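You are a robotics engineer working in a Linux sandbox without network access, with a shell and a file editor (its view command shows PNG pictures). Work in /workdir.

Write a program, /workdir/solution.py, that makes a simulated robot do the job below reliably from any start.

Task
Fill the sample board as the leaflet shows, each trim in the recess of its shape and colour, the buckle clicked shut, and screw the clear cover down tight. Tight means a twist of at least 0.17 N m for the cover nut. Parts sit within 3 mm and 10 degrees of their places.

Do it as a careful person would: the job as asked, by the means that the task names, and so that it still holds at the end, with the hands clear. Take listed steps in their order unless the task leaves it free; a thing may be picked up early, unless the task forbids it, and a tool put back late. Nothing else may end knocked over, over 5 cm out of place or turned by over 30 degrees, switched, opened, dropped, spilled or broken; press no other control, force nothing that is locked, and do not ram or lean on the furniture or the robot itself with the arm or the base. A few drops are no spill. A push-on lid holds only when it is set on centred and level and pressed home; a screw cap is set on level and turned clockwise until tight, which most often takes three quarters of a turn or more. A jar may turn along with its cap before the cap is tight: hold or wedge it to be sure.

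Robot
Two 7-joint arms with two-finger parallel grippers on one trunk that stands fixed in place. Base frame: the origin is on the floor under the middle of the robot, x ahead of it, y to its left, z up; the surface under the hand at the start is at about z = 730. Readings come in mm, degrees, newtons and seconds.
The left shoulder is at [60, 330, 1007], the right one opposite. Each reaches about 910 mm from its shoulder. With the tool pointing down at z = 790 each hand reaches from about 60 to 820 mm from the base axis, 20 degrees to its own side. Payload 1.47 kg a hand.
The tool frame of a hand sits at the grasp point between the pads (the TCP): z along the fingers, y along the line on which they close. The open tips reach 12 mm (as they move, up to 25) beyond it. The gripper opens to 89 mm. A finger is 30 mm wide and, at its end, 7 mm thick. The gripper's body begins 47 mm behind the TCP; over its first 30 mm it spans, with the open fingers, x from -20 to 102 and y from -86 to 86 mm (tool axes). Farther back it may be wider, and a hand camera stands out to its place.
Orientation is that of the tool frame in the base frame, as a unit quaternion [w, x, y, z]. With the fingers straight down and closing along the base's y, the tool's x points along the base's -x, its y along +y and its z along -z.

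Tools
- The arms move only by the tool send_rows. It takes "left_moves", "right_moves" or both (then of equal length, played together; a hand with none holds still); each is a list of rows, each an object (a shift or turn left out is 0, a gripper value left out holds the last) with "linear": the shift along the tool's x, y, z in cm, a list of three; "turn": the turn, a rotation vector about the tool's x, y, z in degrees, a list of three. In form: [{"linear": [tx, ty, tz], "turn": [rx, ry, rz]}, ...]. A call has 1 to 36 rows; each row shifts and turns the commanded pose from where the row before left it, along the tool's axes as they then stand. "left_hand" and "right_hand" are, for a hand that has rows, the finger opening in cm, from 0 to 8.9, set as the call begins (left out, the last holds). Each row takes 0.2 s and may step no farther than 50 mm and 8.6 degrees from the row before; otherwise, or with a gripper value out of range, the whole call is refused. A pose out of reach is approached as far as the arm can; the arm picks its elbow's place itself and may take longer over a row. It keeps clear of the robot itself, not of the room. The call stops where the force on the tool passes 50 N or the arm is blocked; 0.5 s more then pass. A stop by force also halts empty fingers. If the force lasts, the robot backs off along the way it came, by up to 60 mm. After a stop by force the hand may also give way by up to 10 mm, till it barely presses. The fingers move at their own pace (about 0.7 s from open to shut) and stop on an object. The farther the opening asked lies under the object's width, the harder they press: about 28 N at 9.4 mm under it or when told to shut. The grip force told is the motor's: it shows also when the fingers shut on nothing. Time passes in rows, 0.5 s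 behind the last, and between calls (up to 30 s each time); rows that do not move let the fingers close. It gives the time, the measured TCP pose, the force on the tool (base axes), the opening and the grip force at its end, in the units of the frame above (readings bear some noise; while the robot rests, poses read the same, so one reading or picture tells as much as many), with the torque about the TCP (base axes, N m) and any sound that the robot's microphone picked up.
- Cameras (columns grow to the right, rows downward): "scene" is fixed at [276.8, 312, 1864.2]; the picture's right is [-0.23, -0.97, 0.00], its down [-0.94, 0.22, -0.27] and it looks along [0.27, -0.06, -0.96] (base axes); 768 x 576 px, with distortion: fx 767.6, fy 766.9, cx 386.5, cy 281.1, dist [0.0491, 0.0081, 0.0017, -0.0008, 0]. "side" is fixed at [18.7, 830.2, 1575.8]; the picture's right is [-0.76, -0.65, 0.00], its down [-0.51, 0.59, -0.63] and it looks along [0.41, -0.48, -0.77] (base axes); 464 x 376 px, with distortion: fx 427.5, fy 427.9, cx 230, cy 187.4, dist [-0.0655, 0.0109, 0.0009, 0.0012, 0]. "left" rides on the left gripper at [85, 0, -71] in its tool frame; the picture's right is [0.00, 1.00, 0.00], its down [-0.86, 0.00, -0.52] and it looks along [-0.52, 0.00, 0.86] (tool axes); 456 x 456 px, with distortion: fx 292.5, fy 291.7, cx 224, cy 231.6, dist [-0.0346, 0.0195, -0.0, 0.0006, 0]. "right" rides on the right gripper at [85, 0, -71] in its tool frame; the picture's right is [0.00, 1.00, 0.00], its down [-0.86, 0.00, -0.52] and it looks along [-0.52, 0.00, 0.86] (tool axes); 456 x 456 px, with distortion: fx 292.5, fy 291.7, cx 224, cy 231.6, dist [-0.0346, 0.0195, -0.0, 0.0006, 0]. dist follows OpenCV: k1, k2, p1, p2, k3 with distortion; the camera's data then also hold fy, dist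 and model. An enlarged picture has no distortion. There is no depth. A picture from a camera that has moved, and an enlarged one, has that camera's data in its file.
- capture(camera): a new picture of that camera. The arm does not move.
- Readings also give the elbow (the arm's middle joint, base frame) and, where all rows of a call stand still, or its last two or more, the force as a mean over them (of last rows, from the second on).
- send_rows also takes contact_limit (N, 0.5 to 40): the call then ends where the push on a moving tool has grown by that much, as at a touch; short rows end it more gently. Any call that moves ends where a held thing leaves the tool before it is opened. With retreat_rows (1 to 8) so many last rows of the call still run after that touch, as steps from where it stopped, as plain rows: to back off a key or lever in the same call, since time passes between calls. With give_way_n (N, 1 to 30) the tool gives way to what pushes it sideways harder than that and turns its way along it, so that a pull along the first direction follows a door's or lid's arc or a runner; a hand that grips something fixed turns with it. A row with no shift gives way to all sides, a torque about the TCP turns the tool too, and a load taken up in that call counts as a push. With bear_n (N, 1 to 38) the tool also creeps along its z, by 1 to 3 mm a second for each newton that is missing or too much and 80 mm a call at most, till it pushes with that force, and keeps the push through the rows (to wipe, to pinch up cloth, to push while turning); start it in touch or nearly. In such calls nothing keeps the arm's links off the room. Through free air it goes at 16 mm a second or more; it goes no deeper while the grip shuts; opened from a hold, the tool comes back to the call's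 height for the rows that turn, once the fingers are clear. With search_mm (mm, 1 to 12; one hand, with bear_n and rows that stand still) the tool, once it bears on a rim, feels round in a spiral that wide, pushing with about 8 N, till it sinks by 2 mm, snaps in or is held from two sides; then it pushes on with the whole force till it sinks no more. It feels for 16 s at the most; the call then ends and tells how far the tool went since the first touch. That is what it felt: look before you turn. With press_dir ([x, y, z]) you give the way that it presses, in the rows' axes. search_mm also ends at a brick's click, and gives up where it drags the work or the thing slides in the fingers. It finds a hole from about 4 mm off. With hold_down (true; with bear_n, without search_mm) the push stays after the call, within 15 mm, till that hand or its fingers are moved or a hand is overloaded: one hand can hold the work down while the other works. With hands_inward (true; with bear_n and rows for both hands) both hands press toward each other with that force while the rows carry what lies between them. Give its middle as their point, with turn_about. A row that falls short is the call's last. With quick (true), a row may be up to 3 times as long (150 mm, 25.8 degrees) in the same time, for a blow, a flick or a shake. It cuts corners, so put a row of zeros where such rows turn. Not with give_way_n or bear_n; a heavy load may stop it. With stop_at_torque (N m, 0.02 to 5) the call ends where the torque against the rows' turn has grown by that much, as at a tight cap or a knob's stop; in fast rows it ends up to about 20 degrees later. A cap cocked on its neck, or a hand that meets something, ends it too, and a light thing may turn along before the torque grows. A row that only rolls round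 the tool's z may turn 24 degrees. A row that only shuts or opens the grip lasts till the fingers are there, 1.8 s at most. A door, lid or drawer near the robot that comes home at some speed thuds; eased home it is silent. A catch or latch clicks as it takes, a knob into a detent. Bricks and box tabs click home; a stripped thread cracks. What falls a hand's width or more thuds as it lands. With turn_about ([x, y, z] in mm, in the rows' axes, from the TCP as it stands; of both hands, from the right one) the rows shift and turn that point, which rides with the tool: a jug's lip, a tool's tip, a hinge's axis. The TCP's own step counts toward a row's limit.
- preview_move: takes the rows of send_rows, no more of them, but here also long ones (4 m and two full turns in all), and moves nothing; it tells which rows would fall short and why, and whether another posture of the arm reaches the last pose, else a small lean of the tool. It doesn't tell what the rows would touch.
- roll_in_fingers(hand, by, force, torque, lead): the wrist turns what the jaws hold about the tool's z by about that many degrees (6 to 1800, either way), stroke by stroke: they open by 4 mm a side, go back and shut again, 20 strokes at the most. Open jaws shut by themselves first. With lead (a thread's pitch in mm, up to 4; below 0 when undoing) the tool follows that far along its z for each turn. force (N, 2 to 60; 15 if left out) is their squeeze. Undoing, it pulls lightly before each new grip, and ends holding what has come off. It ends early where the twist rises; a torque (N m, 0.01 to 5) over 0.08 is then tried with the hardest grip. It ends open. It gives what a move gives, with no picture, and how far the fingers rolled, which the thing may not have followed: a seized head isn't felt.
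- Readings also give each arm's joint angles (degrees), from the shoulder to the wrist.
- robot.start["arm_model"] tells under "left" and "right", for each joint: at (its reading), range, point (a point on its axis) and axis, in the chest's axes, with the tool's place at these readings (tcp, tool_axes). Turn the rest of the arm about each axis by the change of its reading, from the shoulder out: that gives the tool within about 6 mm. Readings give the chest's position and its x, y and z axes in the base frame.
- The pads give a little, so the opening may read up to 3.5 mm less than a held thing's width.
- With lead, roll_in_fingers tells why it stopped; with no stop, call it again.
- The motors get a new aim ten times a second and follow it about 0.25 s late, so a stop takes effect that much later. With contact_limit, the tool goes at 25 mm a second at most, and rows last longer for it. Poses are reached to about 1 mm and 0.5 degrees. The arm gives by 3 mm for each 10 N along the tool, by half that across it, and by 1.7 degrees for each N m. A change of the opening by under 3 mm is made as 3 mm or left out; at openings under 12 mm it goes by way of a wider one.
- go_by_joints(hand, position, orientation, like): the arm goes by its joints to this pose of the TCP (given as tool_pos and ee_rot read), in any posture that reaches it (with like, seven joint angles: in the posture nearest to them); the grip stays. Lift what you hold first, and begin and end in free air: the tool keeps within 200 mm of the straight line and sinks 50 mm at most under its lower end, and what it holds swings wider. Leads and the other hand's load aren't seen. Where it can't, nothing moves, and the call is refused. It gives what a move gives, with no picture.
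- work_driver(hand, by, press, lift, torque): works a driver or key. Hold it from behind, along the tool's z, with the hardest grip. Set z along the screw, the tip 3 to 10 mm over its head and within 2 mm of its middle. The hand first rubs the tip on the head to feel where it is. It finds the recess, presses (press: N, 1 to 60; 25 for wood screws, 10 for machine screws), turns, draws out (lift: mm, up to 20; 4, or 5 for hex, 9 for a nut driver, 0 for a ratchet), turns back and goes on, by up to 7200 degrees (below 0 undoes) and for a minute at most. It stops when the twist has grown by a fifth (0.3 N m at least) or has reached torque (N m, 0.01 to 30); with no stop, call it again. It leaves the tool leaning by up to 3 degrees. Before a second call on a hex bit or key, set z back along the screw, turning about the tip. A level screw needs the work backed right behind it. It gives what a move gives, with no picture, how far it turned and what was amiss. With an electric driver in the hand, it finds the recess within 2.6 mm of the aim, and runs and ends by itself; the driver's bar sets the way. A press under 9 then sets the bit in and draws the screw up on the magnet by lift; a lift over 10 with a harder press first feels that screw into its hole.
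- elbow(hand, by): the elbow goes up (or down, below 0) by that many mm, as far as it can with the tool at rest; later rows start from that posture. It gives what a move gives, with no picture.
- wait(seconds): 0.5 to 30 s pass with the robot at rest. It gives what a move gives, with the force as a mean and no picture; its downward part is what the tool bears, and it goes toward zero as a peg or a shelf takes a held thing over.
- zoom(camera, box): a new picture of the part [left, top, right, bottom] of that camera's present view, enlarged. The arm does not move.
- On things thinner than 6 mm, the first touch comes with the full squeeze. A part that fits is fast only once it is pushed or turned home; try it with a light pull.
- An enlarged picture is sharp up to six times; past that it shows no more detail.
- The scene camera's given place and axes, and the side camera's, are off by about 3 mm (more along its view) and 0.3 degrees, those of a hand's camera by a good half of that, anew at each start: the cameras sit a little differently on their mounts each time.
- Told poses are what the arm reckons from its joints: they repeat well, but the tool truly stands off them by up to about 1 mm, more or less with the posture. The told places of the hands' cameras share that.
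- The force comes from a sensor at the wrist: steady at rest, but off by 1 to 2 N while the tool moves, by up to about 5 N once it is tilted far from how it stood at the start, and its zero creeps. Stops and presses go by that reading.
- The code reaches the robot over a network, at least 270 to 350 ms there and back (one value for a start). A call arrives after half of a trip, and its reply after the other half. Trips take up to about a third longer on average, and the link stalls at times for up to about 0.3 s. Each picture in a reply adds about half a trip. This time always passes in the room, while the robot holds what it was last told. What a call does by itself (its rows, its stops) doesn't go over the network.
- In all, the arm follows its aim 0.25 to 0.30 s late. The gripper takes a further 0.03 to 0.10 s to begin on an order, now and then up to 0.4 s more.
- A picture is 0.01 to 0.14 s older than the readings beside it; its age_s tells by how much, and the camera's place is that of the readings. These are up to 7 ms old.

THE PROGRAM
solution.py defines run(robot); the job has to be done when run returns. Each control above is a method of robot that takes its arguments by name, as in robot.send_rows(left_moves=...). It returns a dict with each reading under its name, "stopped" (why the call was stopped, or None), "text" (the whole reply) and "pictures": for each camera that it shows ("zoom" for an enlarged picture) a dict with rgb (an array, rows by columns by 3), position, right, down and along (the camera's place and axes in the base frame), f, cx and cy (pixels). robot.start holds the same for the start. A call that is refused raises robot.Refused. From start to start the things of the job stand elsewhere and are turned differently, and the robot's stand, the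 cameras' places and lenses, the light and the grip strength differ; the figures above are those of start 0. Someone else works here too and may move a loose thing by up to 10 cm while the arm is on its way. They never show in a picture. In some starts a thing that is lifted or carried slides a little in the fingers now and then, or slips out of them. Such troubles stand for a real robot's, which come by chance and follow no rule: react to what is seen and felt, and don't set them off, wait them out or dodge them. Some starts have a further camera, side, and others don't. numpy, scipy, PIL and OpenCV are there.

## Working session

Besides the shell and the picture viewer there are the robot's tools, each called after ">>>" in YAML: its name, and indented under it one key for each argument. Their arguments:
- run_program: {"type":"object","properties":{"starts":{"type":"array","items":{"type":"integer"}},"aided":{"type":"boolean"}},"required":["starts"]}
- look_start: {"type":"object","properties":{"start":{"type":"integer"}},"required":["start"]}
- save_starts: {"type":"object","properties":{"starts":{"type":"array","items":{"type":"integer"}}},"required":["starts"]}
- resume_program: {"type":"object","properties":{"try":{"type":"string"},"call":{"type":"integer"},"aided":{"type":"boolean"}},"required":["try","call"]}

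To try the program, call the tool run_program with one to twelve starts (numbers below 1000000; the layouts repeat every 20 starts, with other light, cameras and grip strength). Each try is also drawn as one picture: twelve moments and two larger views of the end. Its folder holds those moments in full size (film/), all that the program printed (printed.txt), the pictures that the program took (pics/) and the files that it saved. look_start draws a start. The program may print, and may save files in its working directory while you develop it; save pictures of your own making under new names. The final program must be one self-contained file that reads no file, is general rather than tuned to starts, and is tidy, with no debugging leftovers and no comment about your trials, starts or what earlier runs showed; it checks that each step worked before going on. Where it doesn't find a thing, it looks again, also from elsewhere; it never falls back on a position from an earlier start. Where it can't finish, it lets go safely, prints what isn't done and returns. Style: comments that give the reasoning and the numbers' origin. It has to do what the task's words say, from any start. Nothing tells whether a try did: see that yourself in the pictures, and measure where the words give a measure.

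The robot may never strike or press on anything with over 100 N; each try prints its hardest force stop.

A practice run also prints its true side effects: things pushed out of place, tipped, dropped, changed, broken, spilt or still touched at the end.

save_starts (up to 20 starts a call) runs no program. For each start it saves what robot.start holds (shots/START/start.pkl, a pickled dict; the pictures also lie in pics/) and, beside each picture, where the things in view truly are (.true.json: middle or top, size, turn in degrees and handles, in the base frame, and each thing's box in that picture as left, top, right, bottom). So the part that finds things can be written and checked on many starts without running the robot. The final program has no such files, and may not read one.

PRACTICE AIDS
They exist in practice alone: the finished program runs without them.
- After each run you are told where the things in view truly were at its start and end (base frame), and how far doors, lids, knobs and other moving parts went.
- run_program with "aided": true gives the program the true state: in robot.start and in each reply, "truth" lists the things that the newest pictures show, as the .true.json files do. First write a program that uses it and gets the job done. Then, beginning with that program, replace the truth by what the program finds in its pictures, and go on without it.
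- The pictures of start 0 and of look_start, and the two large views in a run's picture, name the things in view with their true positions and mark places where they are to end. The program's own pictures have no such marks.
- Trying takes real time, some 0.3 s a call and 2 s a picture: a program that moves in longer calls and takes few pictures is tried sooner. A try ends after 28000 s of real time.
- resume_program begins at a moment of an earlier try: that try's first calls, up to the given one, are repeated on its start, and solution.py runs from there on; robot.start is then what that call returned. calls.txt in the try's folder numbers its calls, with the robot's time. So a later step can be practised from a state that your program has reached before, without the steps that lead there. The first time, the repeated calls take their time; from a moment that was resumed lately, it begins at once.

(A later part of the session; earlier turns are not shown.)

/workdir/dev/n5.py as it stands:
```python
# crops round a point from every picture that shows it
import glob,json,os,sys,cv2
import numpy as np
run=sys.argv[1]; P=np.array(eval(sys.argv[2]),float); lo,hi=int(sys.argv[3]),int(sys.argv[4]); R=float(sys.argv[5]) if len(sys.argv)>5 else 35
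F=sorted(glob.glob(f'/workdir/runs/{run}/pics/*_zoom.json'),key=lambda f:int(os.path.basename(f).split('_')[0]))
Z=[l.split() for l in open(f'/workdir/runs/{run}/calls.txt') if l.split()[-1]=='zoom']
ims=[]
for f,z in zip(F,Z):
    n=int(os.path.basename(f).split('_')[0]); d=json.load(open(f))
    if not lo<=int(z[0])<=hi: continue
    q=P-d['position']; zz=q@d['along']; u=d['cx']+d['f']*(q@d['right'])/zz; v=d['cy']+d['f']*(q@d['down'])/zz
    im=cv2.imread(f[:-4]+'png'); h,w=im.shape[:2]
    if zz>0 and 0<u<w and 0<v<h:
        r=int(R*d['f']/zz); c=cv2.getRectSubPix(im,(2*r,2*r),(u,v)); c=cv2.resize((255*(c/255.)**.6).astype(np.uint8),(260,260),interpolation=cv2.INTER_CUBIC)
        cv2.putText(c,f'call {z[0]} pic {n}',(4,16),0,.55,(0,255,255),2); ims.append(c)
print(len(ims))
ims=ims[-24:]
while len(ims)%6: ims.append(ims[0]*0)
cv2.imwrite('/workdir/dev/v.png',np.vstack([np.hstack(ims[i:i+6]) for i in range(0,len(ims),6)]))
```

>>> run_program:
  starts: [183,184,185,186,187,188,189,190,191,192,193,194]

```text
start 183: the program ran to its end; ended at 1451 s after 790 calls; force stops 0; side effects: none; picture: runs/092_start183/film.png
truly, at the start (base frame, mm): sample rope lock middle [480.0, -216.0, 736.0], turned 80.0 degrees; sample rope lock middle [361.0, -212.0, 736.0], turned 128.0 degrees; sample rope lock middle [223.0, 120.0, 736.0], turned 125.0 degrees; sample rope lock middle [275.0, -242.0, 736.0], turned 48.0 degrees; sample rope lock middle [240.0, 24.0, 736.0], turned 55.0 degrees; narrow ladder buckle middle [394.0, -40.0, 753.0], turned -94.0 degrees; medium ladder buckle middle [390.0, -100.0, 753.0], turned -94.0 degrees; wide ladder buckle middle [399.0, 34.0, 753.0], turned -94.0 degrees; narrow strap ring middle [464.0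, 40.0, 752.0], turned -94.0 degrees; medium strap ring middle [454.0, -105.0, 752.0], turned -94.0 degrees; wide strap ring middle [460.0, -30.0, 752.0], turned -94.0 degrees; barrel toggle middle [256.0, -10.0, 743.0], turned -154.0 degrees; barrel toggle middle [613.0, -92.0, 743.0], turned -45.0 degrees; barrel toggle middle [580.0, 53.0, 743.0], turned -180.0 degrees; buckle socket middle [247.0, -130.0, 737.0], turned -14.0 degrees; board cover middle [421.0, 539.0, 743.0], turned -7.0 degrees
truly, at the end (base frame, mm): sample rope lock middle [488.0, 351.0, 748.0], turned -90.0 degrees; sample rope lock middle [488.0, 300.0, 748.0], turned -90.0 degrees; sample rope lock middle [488.0, 250.0, 748.0], turned -90.0 degrees; sample rope lock middle [488.0, 201.0, 748.0], turned -90.0 degrees; sample rope lock middle [488.0, 151.0, 748.0], turned -90.0 degrees; narrow ladder buckle middle [427.0, 368.0, 746.0], turned -90.0 degrees; medium ladder buckle middle [426.0, 330.0, 746.0], turned -90.0 degrees; wide ladder buckle middle [426.0, 283.0, 746.0], turned -89.0 degrees; narrow strap ring middle [426.0, 228.0, 745.0], turned -90.0 degrees; medium strap ring middle [427.0, 188.0, 745.0], turned -90.0 degrees; wide strap ring middle [427.0, 139.0, 745.0], turned -90.0 degrees; barrel toggle middle [356.0, 354.0, 755.0], turned 87.0 degrees; barrel toggle middle [356.0, 316.0, 755.0], turned -90.0 degrees; barrel toggle middle [357.0, 278.0, 755.0], turned 90.0 degrees; buckle socket middle [356.0, 207.0, 749.0], turned 0.0 degrees; board cover middle [415.0, 249.0, 783.0], turned -90.0 degrees
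Setback with the purple toggle: the purple toggle has slipped.
Setback with the near cover nut: the near cover nut has slipped.
The board is filled and its cover is tight.

start 184: the program ran to its end; ended at 1487 s after 790 calls; force stops 0; side effects: none; picture: runs/092_start184/film.png
truly, at the start (base frame, mm): sample rope lock middle [402.0, 140.0, 736.0], turned -158.0 degrees; sample rope lock middle [759.0, -118.0, 736.0], turned 90.0 degrees; sample rope lock middle [398.0, -37.0, 736.0], turned -20.0 degrees; sample rope lock middle [375.0, 33.0, 736.0], turned 88.0 degrees; sample rope lock middle [540.0, -222.0, 736.0], turned 86.0 degrees; narrow ladder buckle middle [545.0, -50.0, 753.0], turned -90.0 degrees; medium ladder buckle middle [545.0, -110.0, 753.0], turned -90.0 degrees; wide ladder buckle middle [545.0, 25.0, 753.0], turned -90.0 degrees; narrow strap ring middle [610.0, 35.0, 752.0], turned -90.0 degrees; medium strap ring middle [610.0, -110.0, 752.0], turned -90.0 degrees; wide strap ring middle [610.0, -35.0, 752.0], turned -90.0 degrees; barrel toggle middle [465.0, 32.0, 743.0], turned -106.0 degrees; barrel toggle middle [390.0, 83.0, 743.0], turned 50.0 degrees; barrel toggle middle [496.0, -79.0, 743.0], turned -99.0 degrees; buckle socket middle [420.0, -154.0, 737.0], turned 16.0 degrees; board cover middle [584.0, 568.0, 743.0], turned 1.0 degrees
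truly, at the end (base frame, mm): sample rope lock middle [638.0, 350.0, 748.0], turned -90.0 degrees; sample rope lock middle [638.0, 301.0, 748.0], turned -90.0 degrees; sample rope lock middle [638.0, 252.0, 748.0], turned -89.0 degrees; sample rope lock middle [639.0, 201.0, 748.0], turned -91.0 degrees; sample rope lock middle [639.0, 152.0, 748.0], turned -89.0 degrees; narrow ladder buckle middle [576.0, 369.0, 746.0], turned -90.0 degrees; medium ladder buckle middle [576.0, 330.0, 746.0], turned -90.0 degrees; wide ladder buckle middle [577.0, 284.0, 746.0], turned -90.0 degrees; narrow strap ring middle [577.0, 228.0, 745.0], turned -90.0 degrees; medium strap ring middle [577.0, 189.0, 745.0], turned -89.0 degrees; wide strap ring middle [578.0, 140.0, 745.0], turned -90.0 degrees; barrel toggle middle [506.0, 354.0, 755.0], turned 90.0 degrees; barrel toggle middle [506.0, 316.0, 755.0], turned -89.0 degrees; barrel toggle middle [507.0, 278.0, 755.0], turned 92.0 degrees; buckle socket middle [506.0, 208.0, 749.0], turned 1.0 degrees; board cover middle [565.0, 251.0, 783.0], turned 91.0 degrees
The board is filled and its cover is tight.

start 185: the program ran to its end; ended at 1442 s after 773 calls; force stops 0; side effects: none; picture: runs/092_start185/film.png
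truly, at the start (base frame, mm): sample rope lock middle [361.0, -44.0, 736.0], turned -135.0 degrees; sample rope lock middle [326.0, 63.0, 736.0], turned -172.0 degrees; sample rope lock middle [367.0, -134.0, 736.0], turned 176.0 degrees; sample rope lock middle [347.0, -328.0, 736.0], turned 75.0 degrees; sample rope lock middle [598.0, -341.0, 736.0], turned -168.0 degrees; narrow ladder buckle middle [476.0, -148.0, 753.0], turned -89.0 degrees; medium ladder buckle middle [477.0, -208.0, 753.0], turned -89.0 degrees; wide ladder buckle middle [476.0, -73.0, 753.0], turned -89.0 degrees; narrow strap ring middle [541.0, -62.0, 752.0], turned -89.0 degrees; medium strap ring middle [542.0, -207.0, 752.0], turned -89.0 degrees; wide strap ring middle [541.0, -132.0, 752.0], turned -89.0 degrees; barrel toggle middle [672.0, 177.0, 743.0], turned 80.0 degrees; barrel toggle middle [678.0, 98.0, 743.0], turned 117.0 degrees; barrel toggle middle [679.0, -237.0, 743.0], turned 79.0 degrees; buckle socket middle [334.0, -211.0, 737.0], turned 1.0 degrees; board cover middle [486.0, 461.0, 743.0], turned -15.0 degrees
truly, at the end (base frame, mm): sample rope lock middle [587.0, 249.0, 748.0], turned -90.0 degrees; sample rope lock middle [587.0, 200.0, 748.0], turned -91.0 degrees; sample rope lock middle [587.0, 151.0, 748.0], turned -90.0 degrees; sample rope lock middle [587.0, 100.0, 748.0], turned -91.0 degrees; sample rope lock middle [586.0, 50.0, 748.0], turned -90.0 degrees; narrow ladder buckle middle [526.0, 269.0, 746.0], turned -90.0 degrees; medium ladder buckle middle [525.0, 231.0, 746.0], turned -90.0 degrees; wide ladder buckle middle [525.0, 183.0, 746.0], turned -90.0 degrees; narrow strap ring middle [525.0, 128.0, 745.0], turned -90.0 degrees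; medium strap ring middle [525.0, 88.0, 745.0], turned -90.0 degrees; wide strap ring middle [524.0, 39.0, 745.0], turned -90.0 degrees; barrel toggle middle [455.0, 254.0, 755.0], turned -90.0 degrees; barrel toggle middle [455.0, 216.0, 755.0], turned -86.0 degrees; barrel toggle middle [455.0, 178.0, 755.0], turned 90.0 degrees; buckle socket middle [455.0, 109.0, 749.0], turned 0.0 degrees; board cover middle [513.0, 150.0, 783.0], turned -90.0 degrees
Setback with the pink toggle: the pink toggle is not where it was.
The board is filled and its cover is tight.

start 186: the program ran to its end; ended at 1842 s after 946 calls; force stops 0; side effects: none; picture: runs/092_start186/film.png
truly, at the start (base frame, mm): sample rope lock middle [339.0, -37.0, 736.0], turned 124.0 degrees; sample rope lock middle [362.0, -398.0, 736.0], turned -85.0 degrees; sample rope lock middle [392.0, -133.0, 736.0], turned -89.0 degrees; sample rope lock middle [444.0, -255.0, 736.0], turned -104.0 degrees; sample rope lock middle [523.0, -359.0, 736.0], turned -11.0 degrees; narrow ladder buckle middle [531.0, -199.0, 753.0], turned -89.0 degrees; medium ladder buckle middle [531.0, -259.0, 753.0], turned -89.0 degrees; wide ladder buckle middle [530.0, -124.0, 753.0], turned -89.0 degrees; narrow strap ring middle [594.0, -113.0, 752.0], turned -89.0 degrees; medium strap ring middle [596.0, -258.0, 752.0], turned -89.0 degrees; wide strap ring middle [595.0, -183.0, 752.0], turned -89.0 degrees; barrel toggle middle [331.0, -245.0, 757.0], turned -143.0 degrees; barrel toggle middle [304.0, -119.0, 743.0], turned 79.0 degrees; barrel toggle middle [670.0, -159.0, 755.0], turned 40.0 degrees; buckle socket middle [324.0, -230.0, 737.0], turned -8.0 degrees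; board cover middle [553.0, 429.0, 743.0], turned 0.0 degrees
truly, at the end (base frame, mm): sample rope lock middle [588.0, 199.0, 748.0], turned -90.0 degrees; sample rope lock middle [589.0, 149.0, 748.0], turned -90.0 degrees; sample rope lock middle [589.0, 99.0, 748.0], turned -90.0 degrees; sample rope lock middle [589.0, 49.0, 748.0], turned -90.0 degrees; sample rope lock middle [588.0, -2.0, 748.0], turned -90.0 degrees; narrow ladder buckle middle [527.0, 217.0, 746.0], turned -89.0 degrees; medium ladder buckle middle [527.0, 179.0, 746.0], turned -90.0 degrees; wide ladder buckle middle [526.0, 131.0, 746.0], turned -90.0 degrees; narrow strap ring middle [527.0, 76.0, 745.0], turned -90.0 degrees; medium strap ring middle [527.0, 37.0, 745.0], turned -89.0 degrees; wide strap ring middle [527.0, -13.0, 745.0], turned -90.0 degrees; barrel toggle middle [456.0, 202.0, 755.0], turned 90.0 degrees; barrel toggle middle [457.0, 164.0, 755.0], turned -91.0 degrees; barrel toggle middle [456.0, 126.0, 755.0], turned 94.0 degrees; buckle socket middle [457.0, 55.0, 749.0], turned 0.0 degrees; board cover middle [515.0, 98.0, 783.0], turned 90.0 degrees
Setback with the yellow rope lock: the yellow rope lock has slipped.
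Setback with the pink toggle: the pink toggle is not where it was.
The board is filled and its cover is tight.

start 187: the program ran to its end; ended at 1650 s after 859 calls; force stops 0; side effects: none; picture: runs/092_start187/film.png
truly, at the start (base frame, mm): sample rope lock middle [396.0, -33.0, 736.0], turned 30.0 degrees; sample rope lock middle [389.0, -217.0, 736.0], turned -79.0 degrees; sample rope lock middle [623.0, -250.0, 736.0], turned 176.0 degrees; sample rope lock middle [759.0, -58.0, 736.0], turned -76.0 degrees; sample rope lock middle [466.0, -126.0, 736.0], turned -34.0 degrees; narrow ladder buckle middle [545.0, -50.0, 753.0], turned -90.0 degrees; medium ladder buckle middle [545.0, -110.0, 753.0], turned -90.0 degrees; wide ladder buckle middle [545.0, 25.0, 753.0], turned -90.0 degrees; narrow strap ring middle [610.0, 35.0, 752.0], turned -90.0 degrees; medium strap ring middle [610.0, -110.0, 752.0], turned -90.0 degrees; wide strap ring middle [610.0, -35.0, 752.0], turned -90.0 degrees; barrel toggle middle [722.0, -14.0, 738.0], turned 111.0 degrees; barrel toggle middle [392.0, 153.0, 743.0], turned 178.0 degrees; barrel toggle middle [717.0, 279.0, 743.0], turned 10.0 degrees; buckle socket middle [384.0, -132.0, 737.0], turned -7.0 degrees; board cover middle [528.0, 563.0, 743.0], turned -4.0 degrees
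truly, at the end (base frame, mm): sample rope lock middle [638.0, 350.0, 748.0], turned -90.0 degrees; sample rope lock middle [638.0, 300.0, 748.0], turned -90.0 degrees; sample rope lock middle [638.0, 250.0, 748.0], turned -90.0 degrees; sample rope lock middle [639.0, 200.0, 748.0], turned -90.0 degrees; sample rope lock middle [639.0, 150.0, 748.0], turned -89.0 degrees; narrow ladder buckle middle [576.0, 368.0, 746.0], turned -89.0 degrees; medium ladder buckle middle [577.0, 330.0, 746.0], turned -89.0 degrees; wide ladder buckle middle [577.0, 283.0, 746.0], turned -90.0 degrees; narrow strap ring middle [577.0, 228.0, 745.0], turned -90.0 degrees; medium strap ring middle [577.0, 187.0, 745.0], turned -89.0 degrees; wide strap ring middle [576.0, 139.0, 745.0], turned -90.0 degrees; barrel toggle middle [506.0, 354.0, 755.0], turned 91.0 degrees; barrel toggle middle [506.0, 315.0, 755.0], turned 91.0 degrees; barrel toggle middle [507.0, 278.0, 755.0], turned -93.0 degrees; buckle socket middle [507.0, 207.0, 749.0], turned 0.0 degrees; board cover middle [565.0, 250.0, 783.0], turned -90.0 degrees
The board is filled and its cover is tight.

start 188: the program ran to its end; ended at 1434 s after 769 calls; force stops 0; side effects: none; picture: runs/092_start188/film.png
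truly, at the start (base frame, mm): sample rope lock middle [415.0, -305.0, 736.0], turned 98.0 degrees; sample rope lock middle [237.0, -114.0, 736.0], turned -59.0 degrees; sample rope lock middle [314.0, -109.0, 736.0], turned 80.0 degrees; sample rope lock middle [594.0, -242.0, 736.0], turned -166.0 degrees; sample rope lock middle [318.0, -318.0, 736.0], turned -100.0 degrees; narrow ladder buckle middle [395.0, -150.0, 753.0], turned -90.0 degrees; medium ladder buckle middle [395.0, -210.0, 753.0], turned -90.0 degrees; wide ladder buckle middle [395.0, -75.0, 753.0], turned -90.0 degrees; narrow strap ring middle [460.0, -65.0, 752.0], turned -90.0 degrees; medium strap ring middle [460.0, -210.0, 752.0], turned -90.0 degrees; wide strap ring middle [460.0, -135.0, 752.0], turned -90.0 degrees; barrel toggle middle [604.0, -137.0, 743.0], turned -115.0 degrees; barrel toggle middle [569.0, -23.0, 743.0], turned 74.0 degrees; barrel toggle middle [283.0, -218.0, 743.0], turned 95.0 degrees; buckle socket middle [236.0, -203.0, 737.0], turned 1.0 degrees; board cover middle [392.0, 513.0, 743.0], turned -35.0 degrees
truly, at the end (base frame, mm): sample rope lock middle [489.0, 250.0, 748.0], turned -90.0 degrees; sample rope lock middle [487.0, 200.0, 748.0], turned -90.0 degrees; sample rope lock middle [487.0, 151.0, 748.0], turned -90.0 degrees; sample rope lock middle [488.0, 101.0, 748.0], turned -90.0 degrees; sample rope lock middle [487.0, 50.0, 748.0], turned -90.0 degrees; narrow ladder buckle middle [427.0, 269.0, 746.0], turned -90.0 degrees; medium ladder buckle middle [427.0, 230.0, 746.0], turned -90.0 degrees; wide ladder buckle middle [426.0, 184.0, 746.0], turned -90.0 degrees; narrow strap ring middle [425.0, 129.0, 745.0], turned -90.0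 degrees; medium strap ring middle [426.0, 88.0, 745.0], turned -90.0 degrees; wide strap ring middle [426.0, 40.0, 745.0], turned -90.0 degrees; barrel toggle middle [357.0, 255.0, 755.0], turned 87.0 degrees; barrel toggle middle [357.0, 217.0, 755.0], turned -94.0 degrees; barrel toggle middle [356.0, 179.0, 755.0], turned 89.0 degrees; buckle socket middle [356.0, 109.0, 749.0], turned 0.0 degrees; board cover middle [414.0, 150.0, 783.0], turned -90.0 degrees
Setback with the blue rope lock: the blue rope lock is not where it was.
The board is filled and its cover is tight.

start 189: the program ran to its end; ended at 1570 s after 889 calls; force stops 0; side effects: none; picture: runs/092_start189/film.png
truly, at the start (base frame, mm): sample rope lock middle [238.0, 138.0, 736.0], turned -117.0 degrees; sample rope lock middle [325.0, 40.0, 736.0], turned 23.0 degrees; sample rope lock middle [228.0, 33.0, 736.0], turned -139.0 degrees; sample rope lock middle [238.0, -171.0, 736.0], turned -9.0 degrees; sample rope lock middle [418.0, -244.0, 736.0], turned -71.0 degrees; narrow ladder buckle middle [397.0, -44.0, 753.0], turned -91.0 degrees; medium ladder buckle middle [397.0, -104.0, 753.0], turned -91.0 degrees; wide ladder buckle middle [398.0, 31.0, 753.0], turned -91.0 degrees; narrow strap ring middle [463.0, 40.0, 752.0], turned -91.0 degrees; medium strap ring middle [462.0, -105.0, 752.0], turned -91.0 degrees; wide strap ring middle [463.0, -30.0, 752.0], turned -91.0 degrees; barrel toggle middle [296.0, -177.0, 743.0], turned -114.0 degrees; barrel toggle middle [519.0, -197.0, 743.0], turned -3.0 degrees; barrel toggle middle [521.0, 62.0, 755.0], turned 161.0 degrees; buckle socket middle [230.0, -65.0, 737.0], turned -20.0 degrees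; board cover middle [377.0, 620.0, 743.0], turned 61.0 degrees
truly, at the end (base frame, mm): sample rope lock middle [488.0, 351.0, 748.0], turned -90.0 degrees; sample rope lock middle [488.0, 301.0, 748.0], turned -91.0 degrees; sample rope lock middle [488.0, 251.0, 748.0], turned -90.0 degrees; sample rope lock middle [488.0, 200.0, 748.0], turned -90.0 degrees; sample rope lock middle [488.0, 150.0, 748.0], turned -90.0 degrees; narrow ladder buckle middle [426.0, 369.0, 746.0], turned -90.0 degrees; medium ladder buckle middle [426.0, 330.0, 746.0], turned -91.0 degrees; wide ladder buckle middle [426.0, 284.0, 746.0], turned -90.0 degrees; narrow strap ring middle [426.0, 229.0, 745.0], turned -90.0 degrees; medium strap ring middle [426.0, 188.0, 745.0], turned -91.0 degrees; wide strap ring middle [426.0, 140.0, 745.0], turned -90.0 degrees; barrel toggle middle [356.0, 355.0, 755.0], turned 89.0 degrees; barrel toggle middle [356.0, 317.0, 755.0], turned -91.0 degrees; barrel toggle middle [356.0, 279.0, 755.0], turned 91.0 degrees; buckle socket middle [356.0, 209.0, 749.0], turned 0.0 degrees; board cover middle [415.0, 250.0, 783.0], turned 90.0 degrees
Setback with the buckle socket: the fingers met something beside the buckle socket.
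The far cover nut binds too early; turning it back.
The board is filled and its cover is tight.

start 190: the program ran to its end; ended at 2355 s after 1104 calls; force stops 0; side effects: none; picture: runs/092_start190/film.png
truly, at the start (base frame, mm): sample rope lock middle [298.0, 98.0, 736.0], turned -44.0 degrees; sample rope lock middle [331.0, -97.0, 736.0], turned -115.0 degrees; sample rope lock middle [358.0, -363.0, 736.0], turned -9.0 degrees; sample rope lock middle [448.0, -324.0, 736.0], turned 16.0 degrees; sample rope lock middle [665.0, -94.0, 736.0], turned -70.0 degrees; narrow ladder buckle middle [445.0, -150.0, 753.0], turned -90.0 degrees; medium ladder buckle middle [445.0, -210.0, 753.0], turned -90.0 degrees; wide ladder buckle middle [445.0, -75.0, 753.0], turned -90.0 degrees; narrow strap ring middle [510.0, -65.0, 752.0], turned -90.0 degrees; medium strap ring middle [510.0, -210.0, 752.0], turned -90.0 degrees; wide strap ring middle [510.0, -135.0, 752.0], turned -90.0 degrees; barrel toggle middle [666.0, -185.0, 743.0], turned 121.0 degrees; barrel toggle middle [652.0, -250.0, 743.0], turned -88.0 degrees; barrel toggle middle [308.0, 45.0, 743.0], turned 113.0 degrees; buckle socket middle [264.0, -200.0, 737.0], turned -3.0 degrees; board cover middle [436.0, 491.0, 742.0], turned -23.0 degrees
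truly, at the end (base frame, mm): sample rope lock middle [539.0, 249.0, 748.0], turned -90.0 degrees; sample rope lock middle [538.0, 199.0, 748.0], turned -90.0 degrees; sample rope lock middle [539.0, 149.0, 748.0], turned -90.0 degrees; sample rope lock middle [539.0, 100.0, 748.0], turned -90.0 degrees; sample rope lock middle [539.0, 50.0, 748.0], turned 91.0 degrees; narrow ladder buckle middle [478.0, 267.0, 746.0], turned -90.0 degrees; medium ladder buckle middle [478.0, 231.0, 746.0], turned -90.0 degrees; wide ladder buckle middle [477.0, 183.0, 746.0], turned -90.0 degrees; narrow strap ring middle [478.0, 127.0, 745.0], turned -90.0 degrees; medium strap ring middle [477.0, 87.0, 745.0], turned -90.0 degrees; wide strap ring middle [477.0, 38.0, 745.0], turned -90.0 degrees; barrel toggle middle [407.0, 254.0, 755.0], turned -90.0 degrees; barrel toggle middle [407.0, 216.0, 755.0], turned 92.0 degrees; barrel toggle middle [407.0, 177.0, 755.0], turned -91.0 degrees; buckle socket middle [407.0, 108.0, 749.0], turned 0.0 degrees; board cover middle [465.0, 149.0, 783.0], turned -90.0 degrees
Setback with the blue rope lock: the blue rope lock has slipped.
Setback with the blue rope lock: the 38 mm strap ring has slipped.
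Setback with the blue rope lock: the blue rope lock is not where it was.
Setback with the 38 mm strap ring: the 38 mm strap ring is not where it was.
Setback with the orange toggle: the left hand did not get where it should.
The board is filled and its cover is tight.

start 191: the program ran to its end; ended at 1505 s after 814 calls; force stops 0; side effects: none; picture: runs/092_start191/film.png
truly, at the start (base frame, mm): sample rope lock middle [228.0, -37.0, 736.0], turned -157.0 degrees; sample rope lock middle [334.0, -82.0, 736.0], turned 1.0 degrees; sample rope lock middle [268.0, 48.0, 736.0], turned 90.0 degrees; sample rope lock middle [313.0, -336.0, 736.0], turned -160.0 degrees; sample rope lock middle [329.0, -149.0, 736.0], turned 121.0 degrees; narrow ladder buckle middle [402.0, -150.0, 753.0], turned -91.0 degrees; medium ladder buckle middle [401.0, -210.0, 753.0], turned -91.0 degrees; wide ladder buckle middle [403.0, -75.0, 753.0], turned -91.0 degrees; narrow strap ring middle [468.0, -66.0, 752.0], turned -91.0 degrees; medium strap ring middle [466.0, -211.0, 752.0], turned -91.0 degrees; wide strap ring middle [467.0, -136.0, 752.0], turned -91.0 degrees; barrel toggle middle [613.0, -213.0, 743.0], turned 149.0 degrees; barrel toggle middle [286.0, -269.0, 743.0], turned -70.0 degrees; barrel toggle middle [590.0, -131.0, 743.0], turned 107.0 degrees; buckle socket middle [215.0, -113.0, 737.0], turned -2.0 degrees; board cover middle [453.0, 517.0, 743.0], turned 164.0 degrees
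truly, at the end (base frame, mm): sample rope lock middle [487.0, 251.0, 748.0], turned -90.0 degrees; sample rope lock middle [487.0, 200.0, 748.0], turned -90.0 degrees; sample rope lock middle [487.0, 150.0, 748.0], turned -89.0 degrees; sample rope lock middle [487.0, 101.0, 748.0], turned -89.0 degrees; sample rope lock middle [487.0, 50.0, 748.0], turned -90.0 degrees; narrow ladder buckle middle [425.0, 268.0, 746.0], turned -90.0 degrees; medium ladder buckle middle [426.0, 231.0, 746.0], turned -90.0 degrees; wide ladder buckle middle [426.0, 184.0, 746.0], turned -89.0 degrees; narrow strap ring middle [427.0, 128.0, 745.0], turned -90.0 degrees; medium strap ring middle [426.0, 88.0, 745.0], turned -89.0 degrees; wide strap ring middle [427.0, 39.0, 745.0], turned -90.0 degrees; barrel toggle middle [355.0, 254.0, 755.0], turned 90.0 degrees; barrel toggle middle [356.0, 215.0, 755.0], turned -88.0 degrees; barrel toggle middle [355.0, 178.0, 755.0], turned 93.0 degrees; buckle socket middle [355.0, 108.0, 749.0], turned 0.0 degrees; board cover middle [414.0, 151.0, 783.0], turned 90.0 degrees
Setback with the pink toggle: the pink toggle is not where it was.
The board is filled and its cover is tight.

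start 192: the program ran to its end; ended at 1727 s after 895 calls; force stops 0; side effects: none; picture: runs/092_start192/film.png
truly, at the start (base frame, mm): sample rope lock middle [409.0, -145.0, 736.0], turned -170.0 degrees; sample rope lock middle [367.0, -294.0, 736.0], turned 115.0 degrees; sample rope lock middle [350.0, -81.0, 736.0], turned -81.0 degrees; sample rope lock middle [408.0, -83.0, 736.0], turned 91.0 degrees; sample rope lock middle [512.0, -283.0, 736.0], turned 47.0 degrees; narrow ladder buckle middle [485.0, -91.0, 753.0], turned -94.0 degrees; medium ladder buckle middle [480.0, -151.0, 753.0], turned -94.0 degrees; wide ladder buckle middle [491.0, -16.0, 753.0], turned -94.0 degrees; narrow strap ring middle [556.0, -11.0, 752.0], turned -94.0 degrees; medium strap ring middle [545.0, -156.0, 752.0], turned -94.0 degrees; wide strap ring middle [551.0, -81.0, 752.0], turned -94.0 degrees; barrel toggle middle [718.0, -35.0, 743.0], turned 77.0 degrees; barrel toggle middle [700.0, -164.0, 743.0], turned 94.0 degrees; barrel toggle middle [344.0, -245.0, 743.0], turned -32.0 degrees; buckle socket middle [330.0, -180.0, 737.0], turned -14.0 degrees; board cover middle [485.0, 497.0, 743.0], turned 6.0 degrees
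truly, at the end (base frame, mm): sample rope lock middle [587.0, 321.0, 748.0], turned -89.0 degrees; sample rope lock middle [587.0, 271.0, 748.0], turned -89.0 degrees; sample rope lock middle [587.0, 222.0, 748.0], turned -90.0 degrees; sample rope lock middle [587.0, 170.0, 748.0], turned -90.0 degrees; sample rope lock middle [587.0, 121.0, 748.0], turned -90.0 degrees; narrow ladder buckle middle [525.0, 338.0, 746.0], turned -89.0 degrees; medium ladder buckle middle [526.0, 301.0, 746.0], turned -90.0 degrees; wide ladder buckle middle [526.0, 254.0, 746.0], turned -90.0 degrees; narrow strap ring middle [526.0, 198.0, 745.0], turned -90.0 degrees; medium strap ring middle [526.0, 159.0, 745.0], turned -90.0 degrees; wide strap ring middle [527.0, 110.0, 745.0], turned -90.0 degrees; barrel toggle middle [455.0, 324.0, 755.0], turned -86.0 degrees; barrel toggle middle [456.0, 287.0, 755.0], turned 87.0 degrees; barrel toggle middle [456.0, 248.0, 755.0], turned -89.0 degrees; buckle socket middle [456.0, 178.0, 749.0], turned 0.0 degrees; board cover middle [514.0, 221.0, 783.0], turned 90.0 degrees
Setback with the yellow rope lock: the yellow rope lock has slipped.
Setback with the yellow rope lock: the yellow rope lock has slipped.
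Setback with the orange toggle: the orange toggle is not where it was.
Setback with the far cover nut: the far cover nut has slipped.
The board is filled and its cover is tight.

start 193: the program ran to its end; ended at 1459 s after 766 calls; force stops 0; side effects: none; picture: runs/092_start193/film.png
truly, at the start (base frame, mm): sample rope lock middle [326.0, -139.0, 736.0], turned -145.0 degrees; sample rope lock middle [257.0, 43.0, 736.0], turned -75.0 degrees; sample rope lock middle [387.0, 105.0, 736.0], turned -100.0 degrees; sample rope lock middle [362.0, -63.0, 736.0], turned 44.0 degrees; sample rope lock middle [673.0, -75.0, 736.0], turned 6.0 degrees; narrow ladder buckle middle [463.0, -6.0, 753.0], turned -85.0 degrees; medium ladder buckle middle [467.0, -66.0, 753.0], turned -85.0 degrees; wide ladder buckle middle [456.0, 68.0, 753.0], turned -85.0 degrees; narrow strap ring middle [520.0, 83.0, 752.0], turned -85.0 degrees; medium strap ring middle [532.0, -61.0, 752.0], turned -85.0 degrees; wide strap ring middle [526.0, 14.0, 752.0], turned -85.0 degrees; barrel toggle middle [351.0, -61.0, 754.0], turned -57.0 degrees; barrel toggle middle [356.0, 51.0, 743.0], turned -172.0 degrees; barrel toggle middle [713.0, -76.0, 743.0], turned -63.0 degrees; buckle socket middle [365.0, 19.0, 737.0], turned -11.0 degrees; board cover middle [406.0, 594.0, 743.0], turned 6.0 degrees
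truly, at the end (base frame, mm): sample rope lock middle [536.0, 399.0, 748.0], turned -90.0 degrees; sample rope lock middle [536.0, 350.0, 748.0], turned -90.0 degrees; sample rope lock middle [536.0, 300.0, 748.0], turned -89.0 degrees; sample rope lock middle [536.0, 251.0, 748.0], turned -90.0 degrees; sample rope lock middle [537.0, 201.0, 748.0], turned -90.0 degrees; narrow ladder buckle middle [474.0, 418.0, 746.0], turned -89.0 degrees; medium ladder buckle middle [474.0, 379.0, 746.0], turned -89.0 degrees; wide ladder buckle middle [475.0, 333.0, 746.0], turned -90.0 degrees; narrow strap ring middle [475.0, 277.0, 745.0], turned -90.0 degrees; medium strap ring middle [475.0, 238.0, 745.0], turned -90.0 degrees; wide strap ring middle [476.0, 188.0, 745.0], turned -90.0 degrees; barrel toggle middle [404.0, 403.0, 755.0], turned -88.0 degrees; barrel toggle middle [405.0, 365.0, 755.0], turned 90.0 degrees; barrel toggle middle [405.0, 328.0, 755.0], turned 90.0 degrees; buckle socket middle [405.0, 257.0, 749.0], turned 1.0 degrees; board cover middle [463.0, 299.0, 783.0], turned 90.0 degrees
The board is filled and its cover is tight.

start 194: the program ran to its end; ended at 1652 s after 929 calls; force stops 0; side effects: none; picture: runs/092_start194/film.png
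truly, at the start (base frame, mm): sample rope lock middle [312.0, -343.0, 736.0], turned 113.0 degrees; sample rope lock middle [262.0, 50.0, 736.0], turned 153.0 degrees; sample rope lock middle [378.0, -57.0, 736.0], turned -42.0 degrees; sample rope lock middle [284.0, -136.0, 736.0], turned -24.0 degrees; sample rope lock middle [472.0, -311.0, 736.0], turned -36.0 degrees; narrow ladder buckle middle [457.0, -147.0, 753.0], turned -92.0 degrees; medium ladder buckle middle [455.0, -207.0, 753.0], turned -92.0 degrees; wide ladder buckle middle [460.0, -72.0, 753.0], turned -92.0 degrees; narrow strap ring middle [525.0, -64.0, 752.0], turned -92.0 degrees; medium strap ring middle [520.0, -209.0, 752.0], turned -92.0 degrees; wide strap ring middle [523.0, -134.0, 752.0], turned -92.0 degrees; barrel toggle middle [647.0, -233.0, 743.0], turned 105.0 degrees; barrel toggle middle [316.0, 126.0, 743.0], turned -24.0 degrees; barrel toggle middle [400.0, -269.0, 737.0], turned 115.0 degrees; buckle socket middle [311.0, -201.0, 737.0], turned 2.0 degrees; board cover middle [459.0, 458.0, 743.0], turned -14.0 degrees
truly, at the end (base frame, mm): sample rope lock middle [537.0, 250.0, 748.0], turned -90.0 degrees; sample rope lock middle [536.0, 201.0, 748.0], turned -90.0 degrees; sample rope lock middle [537.0, 150.0, 748.0], turned -90.0 degrees; sample rope lock middle [537.0, 101.0, 748.0], turned -91.0 degrees; sample rope lock middle [537.0, 50.0, 748.0], turned -90.0 degrees; narrow ladder buckle middle [475.0, 268.0, 746.0], turned -90.0 degrees; medium ladder buckle middle [475.0, 231.0, 746.0], turned -90.0 degrees; wide ladder buckle middle [475.0, 183.0, 746.0], turned -90.0 degrees; narrow strap ring middle [475.0, 128.0, 745.0], turned -90.0 degrees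; medium strap ring middle [475.0, 88.0, 745.0], turned -90.0 degrees; wide strap ring middle [476.0, 39.0, 745.0], turned -90.0 degrees; barrel toggle middle [405.0, 254.0, 755.0], turned -88.0 degrees; barrel toggle middle [405.0, 216.0, 755.0], turned -89.0 degrees; barrel toggle middle [405.0, 178.0, 755.0], turned -93.0 degrees; buckle socket middle [405.0, 108.0, 749.0], turned 1.0 degrees; board cover middle [463.0, 151.0, 783.0], turned -90.0 degrees
Setback with the green rope lock: the green rope lock has slipped.
Setback with the buckle socket: the buckle socket is not where it was.
The board is filled and its cover is tight.
```

```bash
cd /workdir && python3 dev/n5.py 092_start190 "(539,50,752)" 30 400 50; awk '{printf "%s:%s:%s ", $1,int($2),substr($4,1,1)} END{print ""}' runs/092_start190/calls.txt | fold -w 200 | head -14
```

```text
18
1:0:z 2:1:z 3:6:g 4:6:z 5:7:z 6:12:g 7:12:z 8:12:z 9:13:z 10:14:z 11:14:z 12:15:z 13:15:z 14:16:z 15:17:z 16:31:z 17:34:g 18:37:g 19:42:s 20:42:z 21:43:z 22:43:z 23:44:z 24:50:s 25:51:z 26:51:z 27:52:
z 28:53:z 29:60:s 30:62:g 31:62:z 32:63:z 33:64:z 34:64:z 35:65:z 36:65:z 37:66:z 38:67:z 39:67:z 40:85:g 41:88:g 42:92:s 43:92:z 44:96:s 45:97:z 46:106:s 47:108:s 48:108:z 49:110:s 50:112:s 51:116:s 
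52:123:s 53:125:g 54:125:z 55:126:z 56:126:z 57:127:z 58:127:z 59:128:z 60:129:z 61:129:z 62:130:z 63:136:g 64:138:g 65:143:s 66:143:z 67:147:s 68:147:z 69:153:s 70:156:s 71:156:z 72:158:s 73:160:s 74
:163:s 75:166:s 76:168:s 77:175:s 78:177:g 79:177:z 80:178:z 81:178:z 82:179:z 83:179:z 84:180:z 85:180:z 86:181:z 87:182:z 88:195:g 89:198:g 90:203:s 91:203:z 92:207:s 93:207:z 94:215:s 95:217:s 96:2
18:z 97:220:s 98:222:s 99:226:s 100:227:s 101:230:s 102:231:s 103:232:s 104:236:s 105:237:z 106:240:s 107:241:z 108:248:s 109:248:z 110:252:s 111:253:z 112:263:s 113:265:s 114:267:g 115:268:z 116:268:
z 117:269:z 118:269:z 119:270:z 120:271:z 121:271:z 122:272:z 123:272:z 124:280:g 125:283:g 126:288:s 127:288:z 128:292:s 129:292:z 130:305:s 131:307:s 132:309:g 133:311:g 134:314:g 135:319:s 136:320:
z 137:324:s 138:324:z 139:327:s 140:330:s 141:332:s 142:332:z 143:334:s 144:336:s 145:343:s 146:345:s 147:347:s 148:348:s 149:350:s 150:356:s 151:358:g 152:360:g 153:364:g 154:368:s 155:369:z 156:373:
s 157:373:z 158:376:s 159:378:s 160:378:z 161:380:s 162:382:s 163:387:s 164:387:z 165:388:z 166:390:s 167:393:s 168:394:s 169:396:s 170:396:z 171:400:s 172:401:z 173:410:s 174:412:g 175:414:g 176:417:
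g 177:420:s 178:420:z 179:425:s 180:425:z 181:433:s 182:435:s 183:436:z 184:438:s 185:439:s 186:445:s 187:446:s 188:449:s 189:450:s 190:451:s 191:456:s 192:457:g 193:460:g 194:462:g 195:466:s 196:466:
z 197:470:s 198:471:z 199:478:s 200:480:s 201:480:z 202:482:s 203:484:s 204:491:s 205:492:z 206:492:z 207:494:s 208:497:s 209:499:s 210:500:s 211:501:z 212:504:s 213:505:z 214:514:s 215:516:g 216:518:
g 217:522:s 218:522:z 219:526:s 220:527:z 221:530:s 222:532:s 223:533:s 224:534:z 225:536:s 226:537:s 227:540:s 228:541:s 229:544:s 230:545:s 231:546:s 232:551:s 233:553:g 234:555:g 235:558:g 236:563:
s 237:564:z 238:567:s 239:568:z 240:570:s 241:572:s 242:573:z 243:575:s 244:576:s 245:585:s 246:587:s 247:588:z 248:588:z 249:590:s 250:593:s 251:594:s 252:596:s 253:596:z 254:600:s 255:600:z 256:605:
s 257:606:z 258:609:s 259:610:z 260:617:s 261:619:s 262:620:z 263:622:s 264:624:s 265:630:s 266:631:z 267:631:z 268:633:s 269:636:s 270:637:s 271:638:s 272:641:s 273:642:s 274:643:s 275:645:s 276:646:
s 277:648:s 278:651:s 279:652:s 280:654:s 281:654:z 282:658:s 283:658:z 284:662:s 285:663:z 286:666:s 287:667:z 288:669:s 289:671:s 290:672:z 291:673:s 292:675:s 293:680:s 294:681:z 295:681:z 296:684:
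```

View /workdir/dev/v.png

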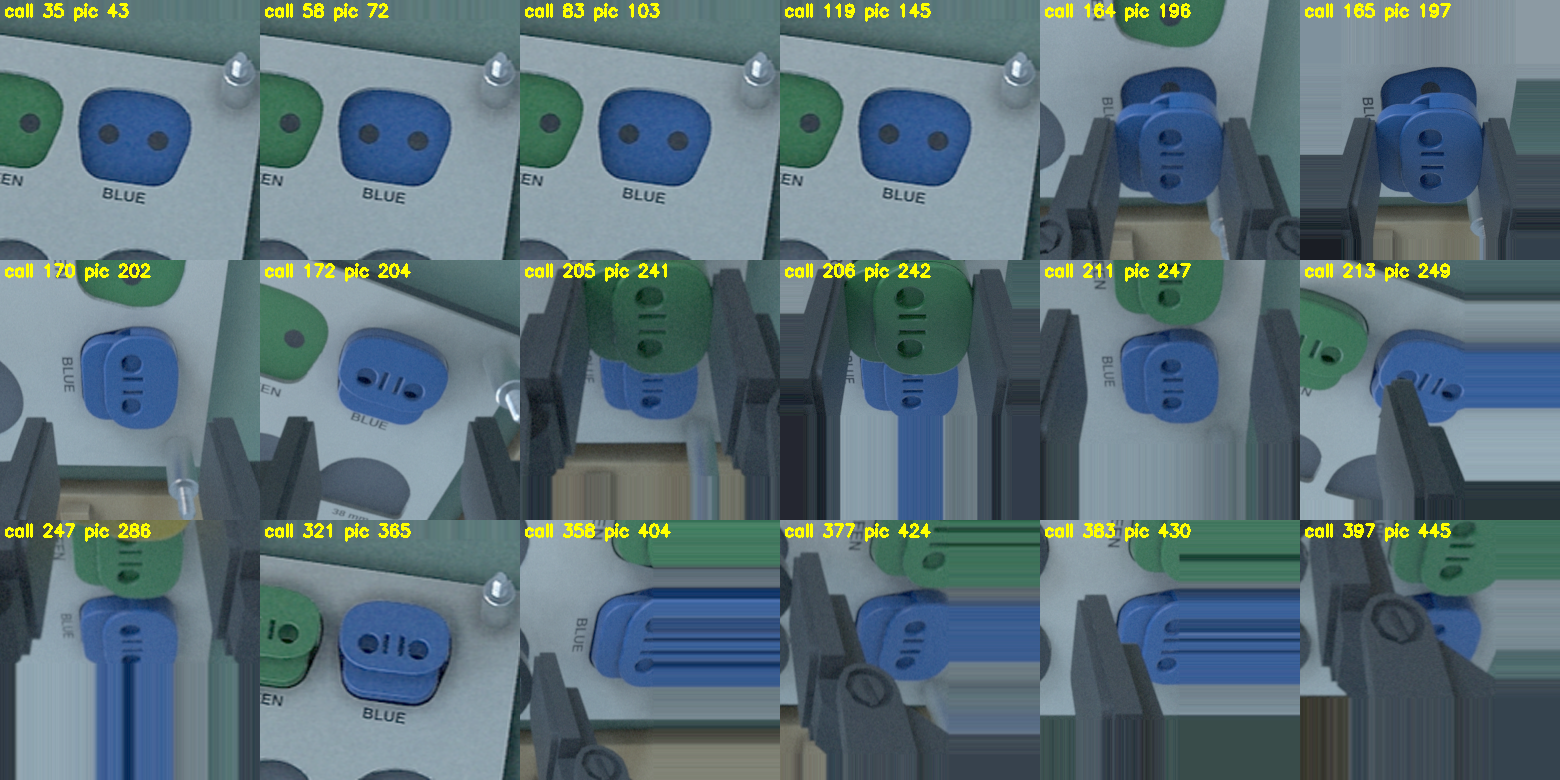

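View /workdir/runs/092_start190/film.png

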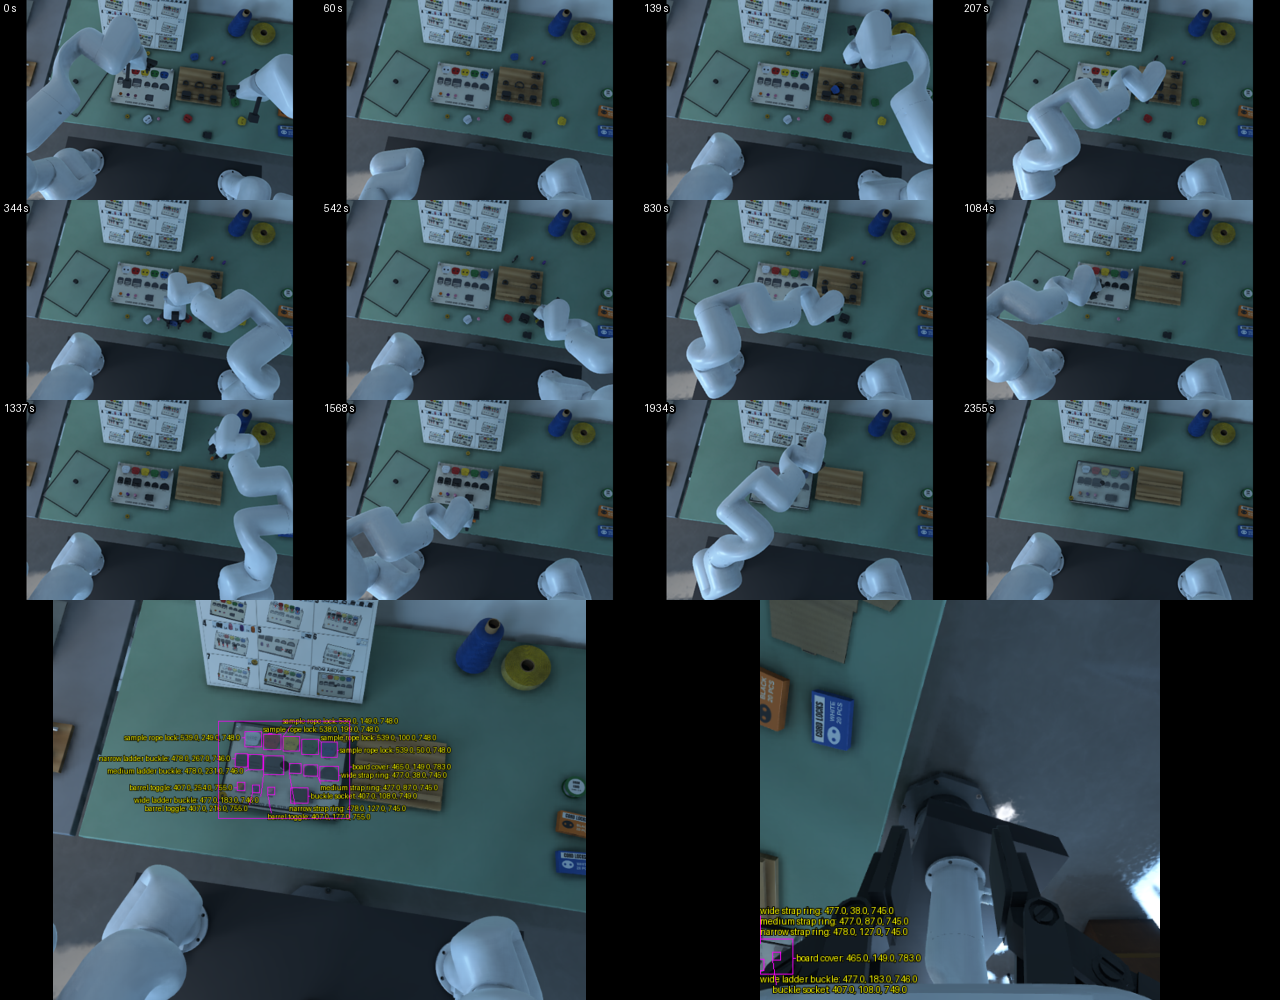

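```bash
cd /workdir && python3 dev/n5.py 092_start190 "(485,-110,755)" 30 150 70; cp dev/v.png dev/v2.png; python3 - <<'EOF'
import cv2,glob,os,numpy as np
def pic(run,call):
    F=sorted(glob.glob(f'/workdir/runs/{run}/pics/*_zoom.json'),key=lambda f:int(os.path.basename(f).split('_')[0]))
    Z=[int(l.split()[0]) for l in open(f'/workdir/runs/{run}/calls.txt') if l.split()[-1]=='zoom']
    im=cv2.imread(F[Z.index(call)][:-4]+'png'); im=cv2.resize((255*(im/255.)**.6).astype(np.uint8),(520,520),interpolation=cv2.INTER_CUBIC); cv2.putText(im,str(call),(5,20),0,.7,(0,255,255),2); return im
r='092_start190'
cv2.imwrite('/workdir/dev/v.png',np.vstack([np.hstack([pic(r,c) for c in (43,45,48)]),np.hstack([pic(r,c) for c in (155,157,160)])]))
EOF
```

```text
17
```

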